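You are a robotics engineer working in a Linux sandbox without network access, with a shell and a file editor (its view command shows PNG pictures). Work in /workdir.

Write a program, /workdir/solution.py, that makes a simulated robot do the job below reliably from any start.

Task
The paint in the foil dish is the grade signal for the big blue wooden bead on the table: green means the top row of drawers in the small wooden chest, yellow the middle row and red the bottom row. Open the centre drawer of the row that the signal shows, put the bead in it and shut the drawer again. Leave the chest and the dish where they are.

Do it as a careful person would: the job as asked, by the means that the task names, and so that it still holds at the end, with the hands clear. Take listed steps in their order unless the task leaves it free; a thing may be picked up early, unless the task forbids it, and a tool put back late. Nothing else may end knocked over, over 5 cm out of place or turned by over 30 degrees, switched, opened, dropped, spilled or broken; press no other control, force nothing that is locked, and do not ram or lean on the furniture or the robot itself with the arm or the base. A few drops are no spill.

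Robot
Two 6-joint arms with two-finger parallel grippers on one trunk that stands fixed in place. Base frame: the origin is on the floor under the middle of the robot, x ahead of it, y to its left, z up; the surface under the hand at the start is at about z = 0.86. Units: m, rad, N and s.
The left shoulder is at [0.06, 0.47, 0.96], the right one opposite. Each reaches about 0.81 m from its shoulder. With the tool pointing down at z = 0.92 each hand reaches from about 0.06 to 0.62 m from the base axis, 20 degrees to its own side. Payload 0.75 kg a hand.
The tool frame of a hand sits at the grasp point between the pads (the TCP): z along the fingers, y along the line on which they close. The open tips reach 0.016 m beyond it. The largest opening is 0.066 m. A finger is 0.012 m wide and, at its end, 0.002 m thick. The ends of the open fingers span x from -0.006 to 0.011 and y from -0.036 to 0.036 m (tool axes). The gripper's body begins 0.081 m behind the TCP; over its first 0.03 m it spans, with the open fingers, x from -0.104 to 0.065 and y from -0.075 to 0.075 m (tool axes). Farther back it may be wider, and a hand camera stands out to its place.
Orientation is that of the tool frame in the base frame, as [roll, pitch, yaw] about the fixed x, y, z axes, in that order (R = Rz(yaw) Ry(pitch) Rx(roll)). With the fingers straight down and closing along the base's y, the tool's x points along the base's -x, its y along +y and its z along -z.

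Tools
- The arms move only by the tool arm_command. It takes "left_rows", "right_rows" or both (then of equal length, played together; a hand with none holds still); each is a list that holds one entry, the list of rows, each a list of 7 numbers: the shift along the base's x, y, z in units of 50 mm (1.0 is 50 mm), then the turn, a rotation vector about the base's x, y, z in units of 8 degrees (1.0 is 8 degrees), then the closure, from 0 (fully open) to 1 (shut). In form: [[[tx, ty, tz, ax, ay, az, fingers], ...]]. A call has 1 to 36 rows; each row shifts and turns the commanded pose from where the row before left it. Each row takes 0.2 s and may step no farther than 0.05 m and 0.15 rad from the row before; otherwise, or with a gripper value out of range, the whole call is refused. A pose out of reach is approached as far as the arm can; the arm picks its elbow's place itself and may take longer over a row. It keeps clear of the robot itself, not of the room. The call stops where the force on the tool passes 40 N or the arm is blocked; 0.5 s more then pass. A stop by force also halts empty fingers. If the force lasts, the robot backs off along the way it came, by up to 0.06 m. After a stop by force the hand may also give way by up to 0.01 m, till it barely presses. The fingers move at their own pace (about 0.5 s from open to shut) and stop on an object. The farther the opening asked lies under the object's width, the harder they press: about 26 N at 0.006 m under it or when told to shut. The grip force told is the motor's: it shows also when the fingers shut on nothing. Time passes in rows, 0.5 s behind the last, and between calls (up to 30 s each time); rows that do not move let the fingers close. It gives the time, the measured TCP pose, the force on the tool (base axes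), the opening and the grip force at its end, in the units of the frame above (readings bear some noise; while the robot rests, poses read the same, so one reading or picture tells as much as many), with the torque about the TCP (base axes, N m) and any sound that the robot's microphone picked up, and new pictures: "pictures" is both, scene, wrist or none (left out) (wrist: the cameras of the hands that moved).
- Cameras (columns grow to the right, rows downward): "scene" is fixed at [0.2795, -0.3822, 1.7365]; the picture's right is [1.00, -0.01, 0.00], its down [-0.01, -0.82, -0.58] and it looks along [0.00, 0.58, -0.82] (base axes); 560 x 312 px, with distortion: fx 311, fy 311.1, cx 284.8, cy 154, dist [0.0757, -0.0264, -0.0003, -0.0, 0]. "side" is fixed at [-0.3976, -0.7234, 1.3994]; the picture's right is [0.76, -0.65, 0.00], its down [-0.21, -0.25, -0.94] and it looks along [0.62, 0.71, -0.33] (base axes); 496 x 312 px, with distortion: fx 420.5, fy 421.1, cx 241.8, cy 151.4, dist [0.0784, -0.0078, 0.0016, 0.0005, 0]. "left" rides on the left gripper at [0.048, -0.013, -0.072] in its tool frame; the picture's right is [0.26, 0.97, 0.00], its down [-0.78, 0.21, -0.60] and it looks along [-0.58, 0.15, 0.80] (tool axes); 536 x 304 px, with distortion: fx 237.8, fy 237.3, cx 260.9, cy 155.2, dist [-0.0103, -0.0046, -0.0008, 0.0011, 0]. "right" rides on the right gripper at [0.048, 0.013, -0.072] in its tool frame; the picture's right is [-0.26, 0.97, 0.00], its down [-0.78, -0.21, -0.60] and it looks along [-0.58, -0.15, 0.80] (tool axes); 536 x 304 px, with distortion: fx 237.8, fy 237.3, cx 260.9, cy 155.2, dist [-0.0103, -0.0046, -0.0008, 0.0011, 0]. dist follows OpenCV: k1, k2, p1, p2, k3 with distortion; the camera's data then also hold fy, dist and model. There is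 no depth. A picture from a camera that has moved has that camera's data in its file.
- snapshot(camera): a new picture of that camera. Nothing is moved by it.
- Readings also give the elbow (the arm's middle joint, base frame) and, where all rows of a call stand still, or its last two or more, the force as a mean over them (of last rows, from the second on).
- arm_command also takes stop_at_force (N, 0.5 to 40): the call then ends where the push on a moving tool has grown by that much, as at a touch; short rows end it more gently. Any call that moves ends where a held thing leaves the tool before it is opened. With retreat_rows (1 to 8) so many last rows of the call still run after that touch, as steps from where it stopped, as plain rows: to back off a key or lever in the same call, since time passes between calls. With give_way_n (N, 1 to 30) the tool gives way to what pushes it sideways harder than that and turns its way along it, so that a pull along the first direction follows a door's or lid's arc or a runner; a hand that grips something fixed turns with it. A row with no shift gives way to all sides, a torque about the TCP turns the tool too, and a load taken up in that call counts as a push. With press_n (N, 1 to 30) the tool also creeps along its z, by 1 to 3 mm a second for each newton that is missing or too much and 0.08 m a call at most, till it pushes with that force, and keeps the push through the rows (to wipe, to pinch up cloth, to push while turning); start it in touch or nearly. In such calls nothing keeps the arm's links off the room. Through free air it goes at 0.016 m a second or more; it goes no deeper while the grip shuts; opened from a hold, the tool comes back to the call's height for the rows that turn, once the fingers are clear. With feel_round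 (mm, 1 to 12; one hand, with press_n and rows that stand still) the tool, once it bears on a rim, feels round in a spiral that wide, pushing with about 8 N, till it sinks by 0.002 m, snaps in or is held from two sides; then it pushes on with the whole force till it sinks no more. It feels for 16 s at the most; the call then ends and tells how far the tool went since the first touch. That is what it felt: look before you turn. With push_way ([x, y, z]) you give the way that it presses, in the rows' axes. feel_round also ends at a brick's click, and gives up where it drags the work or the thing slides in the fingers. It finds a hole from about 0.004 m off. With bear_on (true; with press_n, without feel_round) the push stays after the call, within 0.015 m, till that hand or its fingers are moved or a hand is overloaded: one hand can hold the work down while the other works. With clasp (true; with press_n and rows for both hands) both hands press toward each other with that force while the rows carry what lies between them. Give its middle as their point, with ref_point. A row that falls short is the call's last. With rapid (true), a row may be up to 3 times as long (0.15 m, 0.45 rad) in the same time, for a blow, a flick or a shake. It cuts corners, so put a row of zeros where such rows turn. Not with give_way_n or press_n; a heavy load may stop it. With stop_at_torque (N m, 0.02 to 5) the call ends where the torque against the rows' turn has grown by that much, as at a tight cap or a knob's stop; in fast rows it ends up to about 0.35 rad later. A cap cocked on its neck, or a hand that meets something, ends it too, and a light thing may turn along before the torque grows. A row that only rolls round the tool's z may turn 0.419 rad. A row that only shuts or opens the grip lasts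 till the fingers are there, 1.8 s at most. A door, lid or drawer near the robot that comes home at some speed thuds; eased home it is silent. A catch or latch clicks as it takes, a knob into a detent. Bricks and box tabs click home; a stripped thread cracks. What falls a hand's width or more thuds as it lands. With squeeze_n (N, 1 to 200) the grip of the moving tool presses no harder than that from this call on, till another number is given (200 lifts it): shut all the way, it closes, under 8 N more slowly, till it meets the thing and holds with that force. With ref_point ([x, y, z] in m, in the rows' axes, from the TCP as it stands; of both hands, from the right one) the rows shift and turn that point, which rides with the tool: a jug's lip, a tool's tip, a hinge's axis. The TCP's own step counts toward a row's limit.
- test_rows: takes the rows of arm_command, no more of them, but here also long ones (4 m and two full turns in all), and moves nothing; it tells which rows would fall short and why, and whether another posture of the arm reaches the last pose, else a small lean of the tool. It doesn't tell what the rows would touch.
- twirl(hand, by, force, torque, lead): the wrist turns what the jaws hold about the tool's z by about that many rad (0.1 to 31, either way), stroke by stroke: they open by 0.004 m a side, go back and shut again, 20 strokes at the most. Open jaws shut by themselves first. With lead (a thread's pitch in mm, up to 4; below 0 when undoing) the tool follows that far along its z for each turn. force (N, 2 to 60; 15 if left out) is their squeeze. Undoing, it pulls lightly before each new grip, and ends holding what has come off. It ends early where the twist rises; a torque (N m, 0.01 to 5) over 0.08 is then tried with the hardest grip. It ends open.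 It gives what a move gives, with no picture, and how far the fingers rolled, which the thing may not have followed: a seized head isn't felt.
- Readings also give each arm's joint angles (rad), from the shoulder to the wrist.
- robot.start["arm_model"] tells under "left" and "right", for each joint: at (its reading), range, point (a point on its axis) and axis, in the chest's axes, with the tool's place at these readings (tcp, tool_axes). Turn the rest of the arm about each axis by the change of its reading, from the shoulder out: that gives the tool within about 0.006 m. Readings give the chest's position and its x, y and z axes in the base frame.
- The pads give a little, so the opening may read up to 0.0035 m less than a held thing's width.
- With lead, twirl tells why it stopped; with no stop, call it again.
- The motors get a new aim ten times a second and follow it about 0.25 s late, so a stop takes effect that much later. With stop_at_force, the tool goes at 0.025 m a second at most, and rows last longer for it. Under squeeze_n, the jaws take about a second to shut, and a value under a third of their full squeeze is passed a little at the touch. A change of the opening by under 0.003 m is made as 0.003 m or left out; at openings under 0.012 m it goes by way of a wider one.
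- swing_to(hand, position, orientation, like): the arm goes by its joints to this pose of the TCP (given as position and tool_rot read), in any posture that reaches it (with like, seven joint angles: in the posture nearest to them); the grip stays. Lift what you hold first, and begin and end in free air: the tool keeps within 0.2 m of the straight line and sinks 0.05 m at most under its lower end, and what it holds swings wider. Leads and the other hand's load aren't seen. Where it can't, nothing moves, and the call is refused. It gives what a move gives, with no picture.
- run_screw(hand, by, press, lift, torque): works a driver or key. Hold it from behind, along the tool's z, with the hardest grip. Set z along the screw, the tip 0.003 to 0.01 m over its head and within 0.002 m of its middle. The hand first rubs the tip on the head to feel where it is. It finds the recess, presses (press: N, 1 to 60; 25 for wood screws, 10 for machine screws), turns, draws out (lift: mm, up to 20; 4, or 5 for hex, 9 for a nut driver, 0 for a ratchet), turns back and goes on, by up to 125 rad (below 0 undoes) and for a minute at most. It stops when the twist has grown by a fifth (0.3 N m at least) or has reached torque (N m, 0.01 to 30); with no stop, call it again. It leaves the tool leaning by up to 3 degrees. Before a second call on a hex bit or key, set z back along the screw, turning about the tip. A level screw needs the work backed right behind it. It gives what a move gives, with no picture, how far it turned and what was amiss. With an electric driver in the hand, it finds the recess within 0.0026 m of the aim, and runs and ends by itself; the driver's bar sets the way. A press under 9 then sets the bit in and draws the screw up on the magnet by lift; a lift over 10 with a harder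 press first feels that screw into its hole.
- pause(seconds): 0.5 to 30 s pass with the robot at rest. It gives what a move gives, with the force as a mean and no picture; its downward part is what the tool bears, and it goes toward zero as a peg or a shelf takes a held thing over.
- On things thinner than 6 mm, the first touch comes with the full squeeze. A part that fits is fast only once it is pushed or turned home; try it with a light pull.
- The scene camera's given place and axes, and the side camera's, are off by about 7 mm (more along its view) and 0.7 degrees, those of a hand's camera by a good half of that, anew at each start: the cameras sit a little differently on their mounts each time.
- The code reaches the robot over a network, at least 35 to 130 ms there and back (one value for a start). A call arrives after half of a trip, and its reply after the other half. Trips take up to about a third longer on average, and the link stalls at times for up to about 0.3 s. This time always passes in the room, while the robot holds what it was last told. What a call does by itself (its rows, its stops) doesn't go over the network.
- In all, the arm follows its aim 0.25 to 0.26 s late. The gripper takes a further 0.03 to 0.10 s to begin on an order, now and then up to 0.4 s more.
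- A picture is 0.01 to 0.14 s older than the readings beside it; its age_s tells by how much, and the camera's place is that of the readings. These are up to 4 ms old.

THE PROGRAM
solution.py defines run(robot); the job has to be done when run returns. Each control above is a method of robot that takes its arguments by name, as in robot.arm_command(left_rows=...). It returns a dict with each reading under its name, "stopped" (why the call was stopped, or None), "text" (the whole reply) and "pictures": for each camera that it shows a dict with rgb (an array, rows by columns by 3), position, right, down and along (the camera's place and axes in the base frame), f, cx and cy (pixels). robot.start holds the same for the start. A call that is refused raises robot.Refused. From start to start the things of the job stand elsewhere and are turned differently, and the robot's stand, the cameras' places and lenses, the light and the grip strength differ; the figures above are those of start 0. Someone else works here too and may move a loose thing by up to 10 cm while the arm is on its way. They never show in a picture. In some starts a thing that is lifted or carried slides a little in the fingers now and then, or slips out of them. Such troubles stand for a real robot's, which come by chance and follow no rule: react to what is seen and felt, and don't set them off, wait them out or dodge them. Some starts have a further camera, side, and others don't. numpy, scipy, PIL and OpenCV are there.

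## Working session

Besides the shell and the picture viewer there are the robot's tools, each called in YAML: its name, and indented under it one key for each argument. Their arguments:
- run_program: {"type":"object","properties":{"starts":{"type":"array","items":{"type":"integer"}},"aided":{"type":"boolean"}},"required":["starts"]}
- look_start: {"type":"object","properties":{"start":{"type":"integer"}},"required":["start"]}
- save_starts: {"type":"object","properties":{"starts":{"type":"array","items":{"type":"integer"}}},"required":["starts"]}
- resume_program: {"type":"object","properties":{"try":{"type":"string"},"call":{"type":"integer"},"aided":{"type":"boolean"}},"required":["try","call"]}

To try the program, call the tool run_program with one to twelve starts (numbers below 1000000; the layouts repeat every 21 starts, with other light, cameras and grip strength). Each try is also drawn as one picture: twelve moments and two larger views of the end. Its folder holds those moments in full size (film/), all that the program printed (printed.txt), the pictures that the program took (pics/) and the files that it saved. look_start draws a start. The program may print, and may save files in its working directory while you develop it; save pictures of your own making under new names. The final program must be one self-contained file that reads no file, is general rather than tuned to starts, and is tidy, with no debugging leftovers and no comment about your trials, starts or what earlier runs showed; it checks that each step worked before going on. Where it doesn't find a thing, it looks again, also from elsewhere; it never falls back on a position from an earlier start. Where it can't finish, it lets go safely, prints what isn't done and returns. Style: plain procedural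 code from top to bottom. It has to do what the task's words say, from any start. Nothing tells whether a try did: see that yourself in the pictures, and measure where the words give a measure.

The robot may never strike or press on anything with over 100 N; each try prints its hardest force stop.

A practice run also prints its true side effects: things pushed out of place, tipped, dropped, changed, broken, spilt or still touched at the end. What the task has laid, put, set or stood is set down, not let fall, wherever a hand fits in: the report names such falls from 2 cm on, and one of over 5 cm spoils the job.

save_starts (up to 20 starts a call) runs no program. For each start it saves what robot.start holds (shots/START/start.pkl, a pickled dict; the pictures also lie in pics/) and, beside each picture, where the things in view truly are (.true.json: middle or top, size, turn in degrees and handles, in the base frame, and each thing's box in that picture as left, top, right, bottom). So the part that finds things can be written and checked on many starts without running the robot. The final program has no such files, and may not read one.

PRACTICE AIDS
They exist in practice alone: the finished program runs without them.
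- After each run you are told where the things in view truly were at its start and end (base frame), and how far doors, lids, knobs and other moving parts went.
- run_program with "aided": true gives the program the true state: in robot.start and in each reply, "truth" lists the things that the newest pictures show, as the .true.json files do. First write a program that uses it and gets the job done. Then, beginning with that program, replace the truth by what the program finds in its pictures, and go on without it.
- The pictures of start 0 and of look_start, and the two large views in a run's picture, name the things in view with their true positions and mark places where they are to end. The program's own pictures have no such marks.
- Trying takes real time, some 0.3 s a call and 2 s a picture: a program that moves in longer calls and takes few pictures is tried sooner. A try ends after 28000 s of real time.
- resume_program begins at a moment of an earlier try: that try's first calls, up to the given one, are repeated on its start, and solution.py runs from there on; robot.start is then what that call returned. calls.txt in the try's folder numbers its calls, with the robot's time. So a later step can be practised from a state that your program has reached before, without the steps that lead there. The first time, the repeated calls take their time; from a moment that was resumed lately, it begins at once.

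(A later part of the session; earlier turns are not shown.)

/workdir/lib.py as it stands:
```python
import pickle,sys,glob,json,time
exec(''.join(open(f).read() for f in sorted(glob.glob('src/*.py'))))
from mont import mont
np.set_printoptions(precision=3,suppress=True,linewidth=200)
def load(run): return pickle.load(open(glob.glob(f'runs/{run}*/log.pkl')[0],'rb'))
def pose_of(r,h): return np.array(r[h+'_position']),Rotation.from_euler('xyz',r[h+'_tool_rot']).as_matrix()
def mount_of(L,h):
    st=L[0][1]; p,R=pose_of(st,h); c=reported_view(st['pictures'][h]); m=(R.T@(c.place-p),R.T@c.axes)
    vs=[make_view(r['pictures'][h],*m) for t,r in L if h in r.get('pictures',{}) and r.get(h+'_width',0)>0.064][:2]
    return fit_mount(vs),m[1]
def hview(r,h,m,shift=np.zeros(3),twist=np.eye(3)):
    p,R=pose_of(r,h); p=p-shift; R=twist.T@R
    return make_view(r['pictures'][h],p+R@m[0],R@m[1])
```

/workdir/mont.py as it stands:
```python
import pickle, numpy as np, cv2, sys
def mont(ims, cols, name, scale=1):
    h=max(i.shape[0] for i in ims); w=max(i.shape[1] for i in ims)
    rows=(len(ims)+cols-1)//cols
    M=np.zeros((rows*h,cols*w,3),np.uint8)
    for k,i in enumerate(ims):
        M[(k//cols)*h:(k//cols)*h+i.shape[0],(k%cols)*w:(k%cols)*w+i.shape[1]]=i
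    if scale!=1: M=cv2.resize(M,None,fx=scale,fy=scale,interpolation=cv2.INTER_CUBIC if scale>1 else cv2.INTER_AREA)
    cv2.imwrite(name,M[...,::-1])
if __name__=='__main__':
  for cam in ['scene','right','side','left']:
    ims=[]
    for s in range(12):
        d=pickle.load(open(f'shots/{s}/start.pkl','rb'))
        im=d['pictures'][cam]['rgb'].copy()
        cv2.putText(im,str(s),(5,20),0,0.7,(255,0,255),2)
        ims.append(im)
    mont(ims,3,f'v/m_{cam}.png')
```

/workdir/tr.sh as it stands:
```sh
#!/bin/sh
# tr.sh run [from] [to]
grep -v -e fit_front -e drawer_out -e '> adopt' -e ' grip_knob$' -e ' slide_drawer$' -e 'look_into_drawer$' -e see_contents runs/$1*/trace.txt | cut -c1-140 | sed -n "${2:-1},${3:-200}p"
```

run_program:
  starts: [22,23,24]
  aided: true

```text
start 22: the program ran to its end; ended at 264 s after 157 calls; force stops 0; side effects: none; picture: runs/012_start22/film.png
truly, at the start (base frame, m): blanks drawer middle [0.535, 0.04, 0.949], slid to 0.0 (shut 0.0, open 0.11); big bead middle [0.34, -0.16, 0.868], turned 180.0 degrees; badges drawer middle [0.535, -0.084, 1.013], slid to 0.0 (shut 0.0, open 0.11); pictures drawer middle [0.535, 0.164, 1.013], slid to 0.0 (shut 0.0, open 0.11); beads drawer middle [0.535, 0.04, 1.013], slid to 0.0 (shut 0.0, open 0.11); pegs drawer middle [0.535, -0.084, 0.949], slid to 0.0 (shut 0.0, open 0.11); buttons drawer middle [0.535, 0.164, 0.949], slid to 0.0 (shut 0.0, open 0.11); small wooden chest middle [0.54, 0.04, 0.959], turned 180.0 degrees; foil dish middle [0.35, -0.34, 0.872], turned 180.0 degrees; erasers drawer middle [0.535, -0.084, 0.885], slid to 0.0 (shut 0.0, open 0.11); corks drawer middle [0.535, 0.164, 0.885], slid to 0.0 (shut 0.0, open 0.11); spools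 drawer middle [0.535, 0.04, 0.885], slid to 0.0 (shut 0.0, open 0.11); glue stick cap middle [0.54, -0.32, 0.943], turned -90.0 degrees; blunt pencil middle [0.558, -0.223, 0.864], turned -91.0 degrees; glue stick middle [0.54, -0.32, 0.904], turned -90.0 degrees; blunt pencil middle [0.578, -0.191, 0.864], turned -97.0 degrees
truly, at the end (base frame, m): blanks drawer middle [0.535, 0.038, 0.949], slid to 0.0 (shut 0.0, open 0.11); big bead middle [0.497, 0.038, 0.943], turned 30.0 degrees; foil dish middle [0.35, -0.34, 0.872], turned 180.0 degrees; glue stick cap middle [0.54, -0.32, 0.943], turned -90.0 degrees; rubber stamp middle [0.54, -0.42, 0.899], turned -102.0 degrees; glue stick middle [0.54, -0.32, 0.904], turned -90.0 degrees; pictures drawer middle [0.535, 0.162, 1.013], slid to 0.0 (shut 0.0, open 0.11); buttons drawer middle [0.535, 0.162, 0.949], slid to 0.0 (shut 0.0, open 0.11); flower painting middle [0.555, 0.32, 0.86], turned -169.0 degrees; wooden plaque middle [0.56, -0.54, 0.864], turned 180.0 degrees
truly, parts that move: blanks drawer slides from 0 (shut) to 110 (open) mm: 0 at the start, 0 to 103.4 on the way, 0 at the end; badges drawer slides from 0 (shut) to 110 (open) mm: 0 at the start, 0 to 0 on the way, 0 at the end; pictures drawer slides from 0 (shut) to 110 (open) mm: 0 at the start, 0 to 0 on the way, 0 at the end; beads drawer slides from 0 (shut) to 110 (open) mm: 0 at the start, 0 to 0 on the way, 0 at the end; pegs drawer slides from 0 (shut) to 110 (open) mm: 0 at the start, 0 to 0 on the way, 0 at the end; buttons drawer slides from 0 (shut) to 110 (open) mm: 0 at the start, 0 to 0 on the way, 0 at the end; erasers drawer slides from 0 (shut) to 110 (open) mm: 0 at the start, 0 to 0 on the way, 0 at the end; corks drawer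 slides from 0 (shut) to 110 (open) mm: 0 at the start, 0 to 0 on the way, 0 at the end
The paint is yellow.
DEV target [ 420. -100.  868.]
The bead is in its drawer and the drawer is shut.
calls 158 time 264.4 cpu 49

start 23: the program ran to its end; ended at 284 s after 159 calls; force stops 0; side effects: none; picture: runs/012_start23/film.png
truly, at the start (base frame, m): blanks drawer middle [0.535, 0.04, 0.949], slid to 0.0 (shut 0.0, open 0.11); big bead middle [0.34, -0.16, 0.868], turned 180.0 degrees; badges drawer middle [0.535, -0.084, 1.013], slid to 0.0 (shut 0.0, open 0.11); pictures drawer middle [0.535, 0.164, 1.013], slid to 0.0 (shut 0.0, open 0.11); beads drawer middle [0.535, 0.04, 1.013], slid to 0.0 (shut 0.0, open 0.11); pegs drawer middle [0.535, -0.084, 0.949], slid to 0.0 (shut 0.0, open 0.11); buttons drawer middle [0.535, 0.164, 0.949], slid to 0.0 (shut 0.0, open 0.11); small wooden chest middle [0.54, 0.04, 0.959], turned 180.0 degrees; erasers drawer middle [0.535, -0.084, 0.885], slid to 0.0 (shut 0.0, open 0.11); foil dish middle [0.35, -0.34, 0.872], turned 180.0 degrees; corks drawer middle [0.535, 0.164, 0.885], slid to 0.0 (shut 0.0, open 0.11); spools drawer middle [0.535, 0.04, 0.885], slid to 0.0 (shut 0.0, open 0.11); glue stick cap middle [0.54, -0.32, 0.943], turned -90.0 degrees; blunt pencil middle [0.558, -0.223, 0.864], turned -91.0 degrees; glue stick middle [0.54, -0.32, 0.904], turned -90.0 degrees; blunt pencil middle [0.578, -0.191, 0.864], turned -97.0 degrees
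truly, at the end (base frame, m): blanks drawer middle [0.536, 0.039, 0.949], slid to 0.0 (shut 0.0, open 0.11); big bead middle [0.538, 0.038, 0.943], turned -153.0 degrees; foil dish middle [0.35, -0.34, 0.872], turned 180.0 degrees; glue stick cap middle [0.54, -0.32, 0.943], turned -90.0 degrees; rubber stamp middle [0.54, -0.42, 0.899], turned -102.0 degrees; glue stick middle [0.54, -0.32, 0.904], turned -90.0 degrees; pictures drawer middle [0.535, 0.163, 1.013], slid to 0.0 (shut 0.0, open 0.11); buttons drawer middle [0.535, 0.163, 0.949], slid to 0.0 (shut 0.0, open 0.11); flower painting middle [0.555, 0.32, 0.86], turned -169.0 degrees
truly, parts that move: blanks drawer slides from 0 (shut) to 110 (open) mm: 0 at the start, 0 to 103 on the way, 0 at the end; badges drawer slides from 0 (shut) to 110 (open) mm: 0 at the start, 0 to 0 on the way, 0 at the end; pictures drawer slides from 0 (shut) to 110 (open) mm: 0 at the start, 0 to 0 on the way, 0 at the end; beads drawer slides from 0 (shut) to 110 (open) mm: 0 at the start, 0 to 0 on the way, 0 at the end; pegs drawer slides from 0 (shut) to 110 (open) mm: 0 at the start, 0 to 0 on the way, 0 at the end; buttons drawer slides from 0 (shut) to 110 (open) mm: 0 at the start, 0 to 0 on the way, 0 at the end; erasers drawer slides from 0 (shut) to 110 (open) mm: 0 at the start, 0 to 0 on the way, 0 at the end; corks drawer slides from 0 (shut) to 110 (open) mm: 0 at the start, 0 to 0 on the way, 0 at the end
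The paint is yellow.
DEV target [ 350. -245.  868.]
The bead is in its drawer and the drawer is shut.
calls 160 time 284.1 cpu 54

start 24: the program ran to its end; ended at 267 s after 155 calls; force stops 0; side effects: none; picture: runs/012_start24/film.png
truly, at the start (base frame, m): blanks drawer middle [0.535, 0.04, 0.949], slid to 0.0 (shut 0.0, open 0.11); big bead middle [0.34, -0.16, 0.868], turned 180.0 degrees; badges drawer middle [0.535, -0.084, 1.013], slid to 0.0 (shut 0.0, open 0.11); pictures drawer middle [0.535, 0.164, 1.013], slid to 0.0 (shut 0.0, open 0.11); beads drawer middle [0.535, 0.04, 1.013], slid to 0.0 (shut 0.0, open 0.11); pegs drawer middle [0.535, -0.084, 0.949], slid to 0.0 (shut 0.0, open 0.11); buttons drawer middle [0.535, 0.164, 0.949], slid to 0.0 (shut 0.0, open 0.11); small wooden chest middle [0.54, 0.04, 0.959], turned 180.0 degrees; foil dish middle [0.35, -0.34, 0.872], turned 180.0 degrees; erasers drawer middle [0.535, -0.084, 0.885], slid to 0.0 (shut 0.0, open 0.11); corks drawer middle [0.535, 0.164, 0.885], slid to 0.0 (shut 0.0, open 0.11); spools drawer middle [0.535, 0.04, 0.885], slid to 0.0 (shut 0.0, open 0.11); glue stick cap middle [0.54, -0.32, 0.943], turned -90.0 degrees; blunt pencil middle [0.558, -0.223, 0.864], turned -91.0 degrees; glue stick middle [0.54, -0.32, 0.904], turned -90.0 degrees; blunt pencil middle [0.578, -0.191, 0.864], turned -97.0 degrees
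truly, at the end (base frame, m): blanks drawer middle [0.536, 0.039, 0.949], slid to 0.0 (shut 0.0, open 0.11); big bead middle [0.535, 0.038, 0.943], turned 173.0 degrees; foil dish middle [0.35, -0.34, 0.872], turned 180.0 degrees; glue stick cap middle [0.54, -0.32, 0.943], turned -90.0 degrees; rubber stamp middle [0.54, -0.42, 0.899], turned -102.0 degrees; pictures drawer middle [0.535, 0.163, 1.013], slid to 0.0 (shut 0.0, open 0.11); glue stick middle [0.54, -0.32, 0.904], turned -90.0 degrees; buttons drawer middle [0.535, 0.163, 0.949], slid to 0.0 (shut 0.0, open 0.11); flower painting middle [0.555, 0.32, 0.86], turned -169.0 degrees; wooden plaque middle [0.56, -0.54, 0.864], turned 180.0 degrees
truly, parts that move: blanks drawer slides from 0 (shut) to 110 (open) mm: 0 at the start, 0 to 103.8 on the way, 0 at the end; badges drawer slides from 0 (shut) to 110 (open) mm: 0 at the start, 0 to 0 on the way, 0 at the end; pictures drawer slides from 0 (shut) to 110 (open) mm: 0 at the start, 0 to 0 on the way, 0 at the end; beads drawer slides from 0 (shut) to 110 (open) mm: 0 at the start, 0 to 0 on the way, 0 at the end; pegs drawer slides from 0 (shut) to 110 (open) mm: 0 at the start, 0 to 0 on the way, 0 at the end; buttons drawer slides from 0 (shut) to 110 (open) mm: 0 at the start, 0 to 0 on the way, 0 at the end; erasers drawer slides from 0 (shut) to 110 (open) mm: 0 at the start, 0 to 0 on the way, 0 at the end; corks drawer slides from 0 (shut) to 110 (open) mm: 0 at the start, 0 to 0 on the way, 0 at the end
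The paint is yellow.
DEV target [ 420. -200.  868.]
The bead is in its drawer and the drawer is shut.
calls 156 time 266.5 cpu 55
```

```bash
cd /workdir && for s in 22 23 24; do echo == $s; ./tr.sh 012_start$s 5 200 | grep -v -e settle_repeats -e plan_release -e 'pick_bead$' -e 'set_down$' ; done
```

```text
== 22
 10 face_chest
 12 -> face_chest chest [462.5  25.6 860. ] -2.7
 12 DEV target [ 420. -100.  868.]
 12 face_chest
 15 -> face_chest chest [462.5  25.6 860. ] -2.7
 18   -> sight_bead True [ 339.9 -164.9  868. ] shiftz -0.7 in tool [-2.  -4.6 91.1]
 20   -> settle miss 3.1 lead [ 2.9  1.1 -6.3] F [0.4, 1.5, 5.6]
 21   -> sight_bead True [ 339.4 -163.6  868. ] shiftz 2.4 in tool [ 3.6 -1.  45.5]
 24   -> sight_bead True [ 339.4 -163.1  868. ] shiftz 2.3 in tool [ 4.1  0.4 19.2]
 26   -> sight_bead True [ 338.9 -163.4  868. ] shiftz 2.3 in tool [ 3.2 -0.2 12. ]
 28 -> pick_bead True w 0.019 right at [-113.9 -186.5    8. ] lean 9 toward -33 yaw -33 score 29.0
 41   -> settle miss 3.9 lead [ -1.   -2.8 -14.5] F [5.0, 11.6, 12.0]
 43 -> set_down True
 45 DEV done
 45 open_drawer
 47          TRUE big bead [438. -96. 868.] 178.0 0
 54     -> grip_knob True w 0.0167 heading -0.2
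 64   -> slide_drawer out 103.9
 66        TRUE small wooden chest [540.  39. 959.] -180.0 0
 75   -> sight_bead True [ 431.5 -108.7  868. ] shiftz 5.2 in tool [-31.6  93.2 116.7]
 76 -> pick_bead False w 0.0459 left at [-122.1 -181.2    8. ] lean 36 toward -40 yaw -40 score 20.0
 76 bring_nearer
 76   -> plan_handover right at [-130. -120.    8.] lean 39 toward -0 yaw -0 score 26.5
 76   face_chest
 79   -> face_chest chest [462.5  25.6 860. ] -0.2
 82     -> sight_bead True [ 445.5 -103.4  868. ] shiftz -3.5 in tool [  0.2  -0.5 111.7]
 85     -> sight_bead True [ 439.4 -105.3  868. ] shiftz -1.0 in tool [ 4.8  1.  40.6]
 88     -> sight_bead True [ 439.6 -105.8  868. ] shiftz -1.1 in tool [ 4.2 -0.5 19. ]
 93     -> sight_bead True [ 439.5 -105.7  868. ] shiftz -1.1 in tool [ 5.9 -0.3 10. ]
 95   -> pick_bead True w 0.017 right at [ -30.5 -134.3    8. ] lean 48 toward 20 yaw 20 score 2.7
108   -> set_down True
111      TRUE big bead [326. -83. 868.] 155.0 0
111   -> sight_bead True [325.7 -97.6 868. ] shiftz -2.8 in tool [13.3 -8.4 96.8]
114   -> sight_bead True [325.5 -97.5 868. ] shiftz -0.5 in tool [ 1.7 -0.2 44.4]
117   -> sight_bead True [326.2 -97.1 868. ] shiftz -0.0 in tool [ 3.7  2.  20.1]
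122   -> sight_bead True [326.1 -97.5 868. ] shiftz 0.0 in tool [ 4.3  1.5 12.7]
124 -> pick_bead True w 0.0184 left at [-130. -120.    8.] lean 36 toward -10 yaw -10 score 21.5
132 -> set_down True
132 bead_in_drawer
135        TRUE big bead [394.  38. 943.] 30.0 180
137 -> bead_in_drawer True
137 shut_drawer
145     -> grip_knob True w 0.0167 heading -0.2
154   -> slide_drawer out -0.2
154   face_chest
156        TRUE big bead [497.  38. 943.] 30.0 180
156        TRUE small wooden chest [541.  38. 959.] -180.0 0
156   -> face_chest chest [462.5  25.6 860. ] -0.2
== 23
 10 face_chest
 12 -> face_chest chest [465.2  45.8 860. ] 1.7
 12 DEV target [ 350. -245.  868.]
 12 face_chest
 15 -> face_chest chest [465.2  45.8 860. ] 1.7
 18   -> sight_bead True [ 345.2 -164.7  868. ] shiftz -1.0 in tool [ 3.7 -1.1 92.7]
 21   -> sight_bead True [ 344.8 -164.4  868. ] shiftz 0.5 in tool [ 3.6 -1.1 46.3]
 24   -> sight_bead True [ 344.7 -164.2  868. ] shiftz 0.5 in tool [ 3.1  0.4 18.3]
 27   -> sight_bead True [ 344.4 -163.9  868. ] shiftz 0.4 in tool [ 3.5  0.6 10.6]
 29 -> pick_bead True w 0.0187 right at [-122.4 -203.3    8. ] lean 9 toward -18 yaw -18 score 29.3
 38 -> set_down True
 40 DEV done
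 40 open_drawer
 42          TRUE big bead [ 344. -240.  868.] 108.0 0
 49     -> grip_knob True w 0.017 heading 0.3
 58   -> slide_drawer out 103.1
 62        TRUE big bead [ 528.    8. 1007.] 180.0 0
 64      TRUE big bead [ 344. -240.  868.] 108.0 0
 69   -> sight_bead False [ 348.8 -160.9  868. ] shiftz -1.0 in tool [-4.8 -0.6 90.2]
 70 -> pick_bead False w 0.0459 left at [-117.6 -206.1    8. ] lean 36 toward -50 yaw -50 score 20.3
 70 search_bead
 75 -> search_bead True [ 349.2 -242.8  868. ]
 75 bring_nearer
 75   -> plan_handover right at [-160. -120.    8.] lean 15 toward 0 yaw 0 score 29.7
 75   face_chest
 77   -> face_chest chest [465.2  45.8 860. ] 0.3
 80     -> sight_bead True [ 347.6 -246.   868. ] shiftz -9.6 in tool [  7.7   1.7 108.4]
 83     -> sight_bead True [ 347.9 -244.5  868. ] shiftz -6.1 in tool [ 3.2  0.9 43.1]
 86     -> sight_bead True [ 347.4 -244.9  868. ] shiftz -6.0 in tool [ 3.1 -0.3 19.3]
 89     -> settle miss 4.4 lead [  3.6  -3.  -17.8] F [3.8, 9.9, 25.5]
 90     -> sight_bead True [ 347.4 -245.   868. ] shiftz -6.0 in tool [ 2.5 -1.1 15.3]
 90     -> settle miss 4.4 lead [  3.6  -2.9 -17.8] F [4.2, 9.3, 24.9]
 91     -> sight_bead True [ 347.4 -244.9  868. ] shiftz -6.0 in tool [ 2.5 -1.  15.3]
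 91     -> settle miss 4.4 lead [  3.6  -2.9 -17.8] F [3.7, 8.9, 24.7]
 92     -> sight_bead True [ 347.4 -244.9  868. ] shiftz -6.0 in tool [ 2.5 -1.  15.3]
 94   -> pick_bead True w 0.0185 right at [-117.7 -287.9    8. ] lean 15 toward -90 yaw -90 score 24.8
104     -> settle miss 3.6 lead [  6.3  -1.2 -17. ] F [-0.2, 8.7, 20.1]
106   -> set_down True
109      TRUE big bead [299. -82. 868.] -165.0 0
109   -> sight_bead True [302.  -75.3 868. ] shiftz -5.3 in tool [ 4.3 -4.9 97.4]
112   -> sight_bead True [302. -75. 868.] shiftz -3.6 in tool [ 2.2  0.3 45.9]
115   -> sight_bead True [302.4 -75.1 868. ] shiftz -3.4 in tool [ 1.7 -1.  18.2]
120   -> sight_bead True [302.4 -75.1 868. ] shiftz -3.5 in tool [ 3.7  1.8 11.3]
122 -> pick_bead True w 0.019 left at [-160. -120.    8.] lean 15 toward -20 yaw -12 score 27.4
132 -> set_down True
132 bead_in_drawer
135        TRUE big bead [434.  39. 943.] -153.0 0
137 -> bead_in_drawer True
137 shut_drawer
146     -> grip_knob True w 0.017 heading 0.6
152     !! None ['heard: thud']
156   -> slide_drawer out -0.4
156   face_chest
158        TRUE big bead [538.  38. 943.] -153.0 0
158        TRUE small wooden chest [541.  39. 959.] -180.0 0
158   -> face_chest chest [465.2  45.8 860. ] 0.6
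== 24
 10 face_chest
 12 -> face_chest chest [469.9  39.9 860. ] -0.5
 12 DEV target [ 420. -200.  868.]
 12 face_chest
 15 -> face_chest chest [469.9  39.9 860. ] -0.5
 18   -> sight_bead True [ 336.2 -150.5  868. ] shiftz 9.3 in tool [-8.1  3.4 79.9]
 21   -> sight_bead True [ 337.5 -151.6  868. ] shiftz 7.0 in tool [ 2.9 -1.5 49.5]
 24   -> sight_bead True [ 336.8 -153.1  868. ] shiftz 6.8 in tool [ 3.4 -0.9 18.6]
 27   -> sight_bead True [ 336.7 -153.4  868. ] shiftz 6.8 in tool [ 3.2 -0.1 10.5]
 29 -> pick_bead True w 0.0184 right at [-138.3 -193.1    8. ] lean 9 toward -0 yaw -0 score 29.5
 38 -> set_down True
 40 DEV done
 40 open_drawer
 42          TRUE big bead [ 422. -207.  868.] 175.0 0
 49     -> grip_knob True w 0.0168 heading 0.1
 58   -> slide_drawer out 102.8
 69   -> sight_bead True [ 429.1 -209.5  868. ] shiftz -3.1 in tool [-104.5   41.4  136.7]
 70 -> pick_bead False w 0.0457 left at [-140.2 -191.8    8. ] lean 33 toward -50 yaw -50 score 21.9
 70 bring_nearer
 70   -> plan_handover right at [-160. -120.    8.] lean 12 toward 0 yaw 0 score 29.8
 70   face_chest
 73   -> face_chest chest [469.9  39.9 860. ] 0.1
 76     -> sight_bead True [ 423.6 -197.8  868. ] shiftz 3.6 in tool [ 6.8 12.6 91.9]
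 79     -> sight_bead True [ 422.4 -200.7  868. ] shiftz 3.5 in tool [ 4.3 -2.5 46.3]
 82     -> sight_bead True [ 421.5 -202.7  868. ] shiftz 3.3 in tool [ 3.4 -2.1 19.9]
 85     -> sight_bead True [ 421.6 -203.1  868. ] shiftz 3.3 in tool [ 3.9 -0.6 10.8]
 87   -> pick_bead True w 0.0183 right at [ -41.2 -249.3    8. ] lean 12 toward 0 yaw 0 score 28.8
 97   -> set_down True
100      TRUE big bead [310. -84. 868.] 175.0 0
100   -> sight_bead True [313.7 -82.  868. ] shiftz 2.8 in tool [-8.  -3.8 89.2]
103      TRUE big bead [325.  -4. 868.] 174.0 0
103   -> sight_bead True [328.   -6.6 868. ] shiftz 2.8 in tool [15.4 77.4 41.4]
104 -> pick_bead False w 0.0457 left at [-160. -120.    8.] lean 18 toward -20 yaw -20 score 27.1
106   -> sight_bead True [341.4  -4.  868. ] shiftz -0.9 in tool [-15.9  -3.8  95.1]
108   -> settle miss 3.6 lead [ 6.4 -7.1 -0.2] F [-4.6, 14.4, 1.8]
109   -> sight_bead True [338.  -4. 868.] shiftz -0.4 in tool [ 5.6  0.4 46.2]
113   -> sight_bead True [338.1  -4.  868. ] shiftz -0.4 in tool [ 3.7  0.4 18.7]
116   -> sight_bead True [337.8  -4.  868. ] shiftz -0.6 in tool [ 4.1 -1.  11.5]
118 -> pick_bead True w 0.0183 left at [-141.9  -46.2    8. ] lean 39 toward 0 yaw 0 score 20.5
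120   -> settle miss 4.4 lead [ 4.5 -4.3 -0.1] F [-13.5, 20.2, -8.3]
128 -> set_down True
128 bead_in_drawer
131        TRUE big bead [430.  39. 943.] 173.0 0
133 -> bead_in_drawer True
133 shut_drawer
142     -> grip_knob True w 0.0168 heading -1.1
152   -> slide_drawer out 0.2
152   face_chest
154        TRUE big bead [535.  38. 943.] 173.0 0
154        TRUE small wooden chest [541.  39. 959.] -180.0 0
154   -> face_chest chest [469.9  39.9 860. ] -1.1
```

```bash
cd /workdir && cat showlog.py; python - <<'E'
from lib import *
L=load('012_start23')
for i in list(range(15,40))+list(range(77,107)):
    t,r=L[i]
    if 'right_rows' in r['args']:
        rows=np.array(r['args']['right_rows'][0])
        print(i,t,(rows[:,:3].sum(0)*50).round(1),(np.array(r['right_position'])*1000).round(1),r['right_contact_force'],r['right_width'],list(r.get('pictures',{})))
E
```

```text
import pickle,sys,cv2,numpy as np
from mont import mont
L=pickle.load(open(sys.argv[1],'rb'))
cams=sys.argv[2].split(','); ims=[]
sel=sys.argv[4].split(',') if len(sys.argv)>4 else None
for i,(tag,r) in enumerate(L):
    if sel and str(i) not in sel: continue
    for c,p in r.get('pictures',{}).items():
        if c in cams:
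            im=p['rgb'].copy()
            if c in('left','right'): im=im[::-1,::-1].copy()
            cv2.putText(im,f'{i} {tag} {c}',(5,15),0,0.5,(255,0,255),1); ims.append(im)
mont(ims,int(sys.argv[3]),'v/log.png',scale=float(sys.argv[5]) if len(sys.argv)>5 else 1)
15 face_chest [0. 0. 0.] [ 238.9   36.8 1091.9] [0.4, 2.9, 4.4] 0.066 ['right']
16 pick_bead [0. 0. 0.] [ 238.9   36.7 1090.7] [-2.6, -22.1, -8.9] 0.046 []
17 pick_bead [  93.5 -189.5 -132. ] [ 330.6 -152.5  959.7] [5.8, 7.9, 5.4] 0.046 []
18 pick_bead [0. 0. 0.] [ 330.5 -152.7  959.1] [5.4, 8.0, 3.5] 0.046 ['right']
19 pick_bead [  5.3  -2.8 -39.3] [ 335.1 -154.8  927.1] [1.0, 3.9, 6.6] 0.046 []
20 pick_bead [  1.4  -1.1 -12.1] [ 336.8 -155.3  915.3] [0.9, 4.1, 7.0] 0.046 []
21 pick_bead [0. 0. 0.] [ 336.8 -155.5  914.8] [1.1, 3.5, 6.5] 0.046 ['right']
22 pick_bead [  3.   -1.7 -23. ] [ 339.7 -157.8  892.4] [1.2, 3.7, 5.9] 0.046 []
23 pick_bead [ 0.5  0.3 -4. ] [ 340.3 -157.5  888. ] [2.4, 2.8, 5.9] 0.046 []
24 pick_bead [0. 0. 0.] [ 340.2 -157.7  887. ] [1.0, 2.3, 6.1] 0.046 ['right']
25 pick_bead [ 1.1  0.1 -6.1] [ 341.2 -156.8  881.9] [1.9, 3.8, 6.3] 0.046 []
26 pick_bead [ 0.2 -0.7 -1.8] [ 341.5 -157.8  879.7] [0.7, 4.4, 6.5] 0.046 []
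27 pick_bead [0. 0. 0.] [ 341.4 -158.   879.4] [0.7, 3.2, 5.5] 0.046 ['right']
28 pick_bead [0. 0. 0.] [ 341.9 -158.5  878.8] [2.9, 4.8, 9.3] 0.0187 []
29 pick_bead [-11.9   3.9  99. ] [ 329.9 -157.7  959.5] [-0.6, -2.2, -8.9] 0.0187 []
30 set_down [ 11.6 -65.1 -14.2] [ 341.7 -218.6  965.5] [2.8, 3.6, 6.4] 0.0187 []
31 set_down [ 2.8  1.  -7.6] [ 344.  -216.9  956.8] [1.2, 3.9, 6.0] 0.0187 []
32 set_down [  1.1  -7.4 -26.4] [ 345.3 -224.2  931. ] [1.2, 4.0, 5.7] 0.0187 []
33 set_down [-0.  -1.2 -4.5] [ 345.1 -225.3  926. ] [1.1, 3.0, 6.1] 0.0187 []
34 set_down [  0.4  -8.2 -29.8] [ 346.2 -233.7  896.9] [2.2, 4.1, 6.1] 0.0186 []
35 set_down [-0.5 -1.1 -5.1] [ 345.8 -234.7  891.1] [1.8, 3.0, 5.9] 0.0186 []
36 set_down [ -0.1  -2.9 -10. ] [ 345.2 -237.6  881.1] [1.6, 2.8, 6.1] 0.0186 []
37 set_down [0. 0. 0.] [ 345.3 -237.8  880.9] [-0.6, 0.1, 0.2] 0.0316 []
38 set_down [-0.6 20.3 95.7] [ 344.4 -223.7  959.2] [-1.6, -2.0, -8.9] 0.0316 []
39  [-102.5 -196.   191.5] [ 245.3 -414.9 1167.3] [8.1, 4.7, 11.3] 0.0316 []
77 face_chest [0. 0. 0.] [ 237.1   42.8 1091.7] [1.4, 9.2, 7.9] 0.0657 ['right']
78 pick_bead [0. 0. 0.] [ 236.6   42.8 1090. ] [0.6, 3.4, 3.2] 0.0456 []
79 pick_bead [ 105.9 -264.9 -133.1] [ 341.3 -221.9  965.2] [2.0, 2.9, 6.1] 0.0456 []
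80 pick_bead [0. 0. 0.] [ 341.2 -222.   964.7] [1.1, 2.2, 5.8] 0.0456 ['right']
81 pick_bead [  2.3 -10.7 -52.1] [ 343.5 -231.7  913.2] [2.6, 4.8, 5.0] 0.0456 []
82 pick_bead [ 0.4 -2.5 -8.3] [ 343.2 -234.   905.4] [2.2, 3.3, 6.3] 0.0456 []
83 pick_bead [0. 0. 0.] [ 343.3 -234.3  904.2] [0.6, 1.7, 6.3] 0.0456 ['right']
84 pick_bead [  1.1  -5.4 -19.7] [ 344.6 -239.9  885.5] [1.7, 3.9, 5.9] 0.0456 []
85 pick_bead [ 0.  -0.7 -3.8] [ 344.4 -240.8  881.7] [2.4, 3.9, 5.9] 0.0456 []
86 pick_bead [0. 0. 0.] [ 344.3 -241.   881.4] [1.2, 3.0, 6.3] 0.0456 ['right']
87 pick_bead [-0.1 -1.9 -6.8] [ 344.9 -241.5  877.3] [5.2, 8.6, 16.2] 0.046 []
88 pick_bead [-0.6 -1.5 -3.3] [ 345.  -241.5  877.3] [4.2, 8.5, 21.2] 0.0463 []
89 pick_bead [-0.7 -1.5 -3.3] [ 345.  -241.6  877.4] [3.8, 9.9, 25.5] 0.0464 []
90 pick_bead [0. 0. 0.] [ 345.  -241.7  877.4] [4.2, 9.3, 24.9] 0.0464 ['right']
91 pick_bead [0. 0. 0.] [ 345.  -241.7  877.4] [3.7, 8.9, 24.7] 0.0464 ['right']
92 pick_bead [0. 0. 0.] [ 345.  -241.7  877.4] [2.0, 8.4, 26.2] 0.0464 ['right']
93 pick_bead [0. 0. 0.] [ 338.7 -241.7  877. ] [-9.8, -0.9, 25.5] 0.0185 []
94 pick_bead [-0.1 19.6 93. ] [ 342.6 -231.1  944.4] [-1.0, -1.1, -9.2] 0.0185 []
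95 set_down [-66.1 151.5  -1.5] [278.7 -77.  960.2] [2.0, 2.7, 7.1] 0.0185 []
96 set_down [ 3.1  3.  -7.7] [280.1 -73.8 950.8] [-0.9, -0.5, 4.5] 0.0185 []
97 set_down [  9.    0.3 -26. ] [288.7 -72.3 925.8] [0.3, 3.8, 6.3] 0.0185 []
98 set_down [ 1.7 -0.9 -4.7] [291.  -73.2 921.3] [0.6, 3.7, 6.2] 0.0185 []
99 set_down [  7.6  -0.1 -30.4] [298.1 -73.8 890.8] [-0.1, 3.7, 7.6] 0.0185 []
100 set_down [ 1.6  0.4 -4.5] [299.6 -73.4 885.2] [0.2, 2.5, 5.6] 0.0185 []
101 set_down [ 3.   0.1 -9.6] [302.5 -72.5 876.9] [0.9, 3.6, 8.0] 0.0185 []
102 set_down [ 0.5 -0.7 -2.6] [302.9 -72.1 876.9] [0.1, 6.6, 13.7] 0.0185 []
103 set_down [ 0.2 -1.  -2.6] [303.  -72.2 877.2] [1.2, 8.9, 16.3] 0.0185 []
104 set_down [ 0.1 -1.  -2.8] [302.9 -72.2 877.3] [-0.2, 8.7, 20.1] 0.0185 []
105 set_down [0. 0. 0.] [303.1 -70.7 877.4] [2.0, 4.1, 0.9] 0.0322 []
106 set_down [-19.8  -0.1  94. ] [285.2 -79.8 941.4] [0.3, -1.9, -9.2] 0.0324 []
```

```bash
cd /workdir && python showlog.py runs/012_start23/log.pkl right 3 18,21,27,80,83,86,90 1
```

```text
(no output)
```

View /workdir/v/log.png

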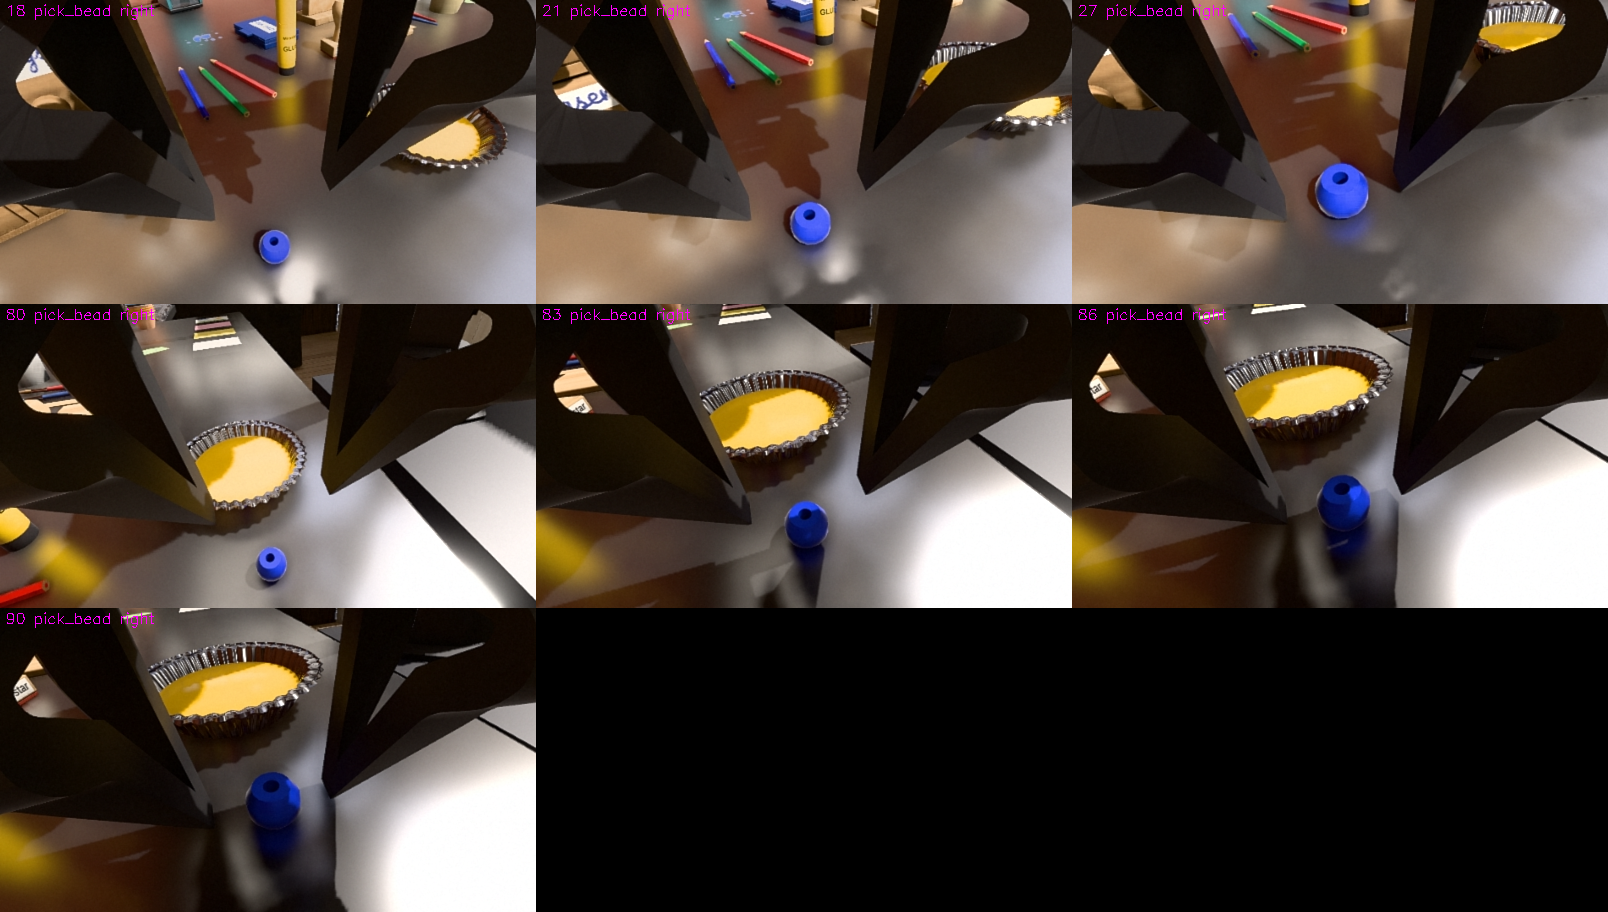

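```bash
cd /workdir && python - <<'E'
from lib import *
import os
for d in sorted(glob.glob('runs/009*')+glob.glob('runs/01*')):
    L=pickle.load(open(d+'/log.pkl','rb'))
    cur=None; out=[]
    for i,(t,r) in enumerate(L):
        a=r.get('args',{})
        h='left' if 'left_rows' in a else 'right' if 'right_rows' in a else None
        if t not in('pick_bead','set_down') or h is None:
            if out: print(d[5:],cur,' '.join(out)); out=[]
            continue
        if cur!=(t,h) and out: print(d[5:],cur,' '.join(out)); out=[]
        cur=(t,h)
        rows=np.array(a[h+'_rows'][0]); dz=rows[:,2].sum()*50
        if abs(dz)>0.01: out.append(f"{r[h+'_contact_force'][2]:.0f}"+('^' if dz>0 else ''))
E
```

```text
009_start10 ('pick_bead', 'left') 7 -1 -2^ -1 -1 -1 -3^
009_start10 ('set_down', 'left') 7^ -11^ 8 8 8 7 6 7 -10^
009_start11 ('pick_bead', 'left') 6 0 -2^ -0 -1 5 4 -1^ -0 -2^
009_start11 ('set_down', 'left') 6^ 6 6 6 6 11 9 15 15 -8^
009_start4 ('pick_bead', 'left') 7 -6^ -1 -1 2 0 1 1 1 -3^
009_start4 ('set_down', 'left') 4^ -9^ 5 1 6 6 6 3 2 -8^
009_start8 ('pick_bead', 'left') 6 -5^ 7 -2 -2 -2 -2 -1 -1^
009_start8 ('set_down', 'left') 8^ 7 6 5 6 7 5 -10^
010_start12 ('pick_bead', 'left') 6 -6^ 5 -1 -2 -2 -1 1 -1^ -0^
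010_start12 ('set_down', 'left') 7^ -10^ 7 7 6 6 8 9 14 18 18 19 -8^
010_start13 ('pick_bead', 'left') 6 -6^ 3 -2 -3 -1 -1 -1 0^
010_start13 ('set_down', 'left') 5^ 8 7 1 -2^ 1 5 10 15 14 15 -9^
010_start14 ('pick_bead', 'left') 7 0 -3^ -0 -2 -1 -1^
010_start14 ('set_down', 'left') 9^ 8 9 7 6 7 8 8 11 18 19 -11^
010_start15 ('pick_bead', 'left') 6 -2 -3^ 1^ -2 -2 4 6 1 -2^ 1 0^ -0^
010_start15 ('set_down', 'left') 7^ 6^ -9^ 1 6 6 0 4 6 6 6 5 5 6 -8^
010_start16 ('pick_bead', 'left') 6 -8^ 2 0^ 6 1 -2 2 1 2 3 7 14 -8^
010_start16 ('set_down', 'left') 8^ -8 -11^ 6 7 6 6 6 -10^
010_start17 ('pick_bead', 'left') 6 -6^ 7 -0 -2^ -1 -2 0 -2 5 -1^
010_start17 ('set_down', 'left') 8^ 9 7 6 7 7 7 -8^
011_start13 ('pick_bead', 'left') 6 -1^ 5 -0 -3 -2 -1 -2 0^
011_start13 ('set_down', 'left') 8^ -10^ 7 7 6 6 7 -10^
011_start18 ('pick_bead', 'left') 6 -7^ 4 -1 -2 -2 0 1 -2^ -2^
011_start18 ('set_down', 'left') 7^ 7 6 7 6 7 4 -8^
011_start19 ('pick_bead', 'left') 6 -5^ 6 1 -1^ -1 -1 -1 -1^
011_start19 ('set_down', 'left') 6^ 6 6 5 6 6 13 -8^
011_start20 ('pick_bead', 'left') 6 -7^ 0 -2 2 0 -0 1 -0 -1^
011_start20 ('set_down', 'left') 7^ -9^ 6 7 -8^ 6 7 5 6 -9^
012_start22 ('pick_bead', 'right') 3 5 6 6 6 6 -8^
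012_start22 ('set_down', 'right') 5 3 -1^ 2 3 4 4 5 8 10 11 10 12 -4^
012_start22 ('pick_bead', 'left') 5 -4^
012_start22 ('pick_bead', 'right') 6 5 2 4 3 8 5 7 6 -6^
012_start22 ('set_down', 'right') 6 1 -1^ 6 7 5 4 1^ -1^ 3 3 -9^
012_start22 ('pick_bead', 'right') 10^
012_start22 ('pick_bead', 'left') 6 0 1 2 1 5 9 12 13 -8^
012_start22 ('set_down', 'left') 6^ 6 6 6 4 7 -8^
012_start23 ('pick_bead', 'right') 5 7 7 6 6 6 6 -9^
012_start23 ('set_down', 'right') 6 6 6 6 6 6 6 -9^
012_start23 ('pick_bead', 'left') 4 -6^
012_start23 ('pick_bead', 'right') 6 5 6 6 6 16 21 26 -9^
012_start23 ('set_down', 'right') 7 4 6 6 8 6 8 14 16 20 -9^
012_start23 ('pick_bead', 'right') 12^
012_start23 ('pick_bead', 'left') 5 6 7 4 3 2 1 11 12 -7^
012_start23 ('set_down', 'left') 6^ -10^ 6 7 6 7 7 5 -8^
012_start24 ('pick_bead', 'right') 4 6 6 7 6 6 6 -10^
012_start24 ('set_down', 'right') 6 4 6 6 7 6 6 -10^
012_start24 ('pick_bead', 'left') 3 -8^
012_start24 ('pick_bead', 'right') 6 6 6 6 6 6 6 -9^
012_start24 ('set_down', 'right') 6 6 7 5 6 6 5 7 -10^
012_start24 ('pick_bead', 'right') 11^
012_start24 ('pick_bead', 'left') 6 -1 -3 -7^ -0 1 2 3 6 5 5 7 -8^
012_start24 ('set_down', 'left') 7^ -8 6 6 6 2 5 4 -8^
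```

```bash
cd /workdir && python - <<'E'
from lib import *
L=load('012_start23')
for i in list(range(140,158)):
    t,r=L[i]
    if 'left_rows' in r['args']:
        rows=np.array(r['args']['left_rows'][0])
        print(i,t,len(rows),(rows[:,:3].sum(0)*50).round(1),(np.array(r['left_position'])*1000).round(1),r['left_contact_force'],r['left_width'],list(r.get('pictures',{})),'thud' in r['text'])
E
grep -c thud runs/0*/trace.txt | tail -22
```

```text
140 grip_knob 4 [65.3  2.9 -2.3] [304.1  46.2 967.7] [-2.1, 0.9, 5.5] 0.066 [] False
141 grip_knob 1 [0. 0. 0.] [305.3  46.2 967.6] [-2.8, 0.1, 4.9] 0.066 ['left'] False
142 grip_knob 2 [ 12.7  -3.6 -12.2] [316.5  45.7 953.1] [-4.3, 13.4, 1.5] 0.066 [] False
143 grip_knob 1 [ 3.2 -3.2  0.1] [319.7  42.2 951.6] [-4.7, 13.7, 1.2] 0.066 [] False
144 grip_knob 3 [21.7  0.   1.4] [341.   42.1 953.1] [-5.2, 13.6, 2.0] 0.066 [] False
145 grip_knob 1 [3.6 0.1 0.1] [344.6  42.3 953.2] [-4.7, 12.8, 2.4] 0.066 [] False
146 grip_knob 2 [0. 0. 0.] [345.5  41.8 953.7] [-5.1, 15.7, 2.8] 0.017 [] False
147 slide_drawer 5 [25.   0.3  0. ] [369.2  41.8 953.8] [-7.9, 13.8, 2.2] 0.017 [] False
148 slide_drawer 5 [25.   0.1  0. ] [393.2  41.5 953.8] [-9.4, 16.3, 1.1] 0.017 [] False
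149 slide_drawer 5 [25.  -0.2  0. ] [418.5  41.6 953.9] [-10.1, 15.6, 1.8] 0.017 [] False
150 slide_drawer 4 [18.5 -0.1  0. ] [436.8  41.7 953.8] [-10.0, 15.0, 1.9] 0.017 [] False
151 slide_drawer 2 [ 7.5 -0.1  0. ] [443.9  41.5 953.8] [-9.9, 15.6, 1.6] 0.017 [] False
152 slide_drawer 1 [ 3.2 -0.2  0. ] [448.3  41.5 953.7] [-12.0, 15.8, 1.5] 0.017 [] True
153 slide_drawer 1 [ 2.  -0.1  0. ] [448.4  41.5 953.7] [-14.3, 19.6, 3.0] 0.017 [] False
154 slide_drawer 1 [ 2. -0.  0.] [449.2  40.7 953.6] [-16.3, 19.3, 3.7] 0.017 [] False
155 slide_drawer 2 [0. 0. 0.] [449.1  40.6 953.7] [-0.8, 3.2, -0.5] 0.0657 [] False
156 slide_drawer 5 [-40.   -0.4  20. ] [417.6  38.3 954.4] [9.2, -16.7, -3.7] 0.0657 [] False
157 face_chest 10 [-177.6    6.9  115.9] [ 239.9   41.9 1077.8] [2.7, -19.7, 5.7] 0.0657 [] False
runs/008_start11/trace.txt:0
runs/008_start4/trace.txt:0
runs/008_start6/trace.txt:0
runs/008_start8/trace.txt:0
runs/008_start9/trace.txt:0
runs/009_start10/trace.txt:0
runs/009_start11/trace.txt:0
runs/009_start4/trace.txt:0
runs/009_start8/trace.txt:0
runs/010_start12/trace.txt:0
runs/010_start13/trace.txt:0
runs/010_start14/trace.txt:0
runs/010_start15/trace.txt:0
runs/010_start16/trace.txt:0
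runs/010_start17/trace.txt:0
runs/011_start13/trace.txt:0
runs/011_start18/trace.txt:0
runs/011_start19/trace.txt:1
runs/011_start20/trace.txt:0
runs/012_start22/trace.txt:0
runs/012_start23/trace.txt:1
runs/012_start24/trace.txt:0
```

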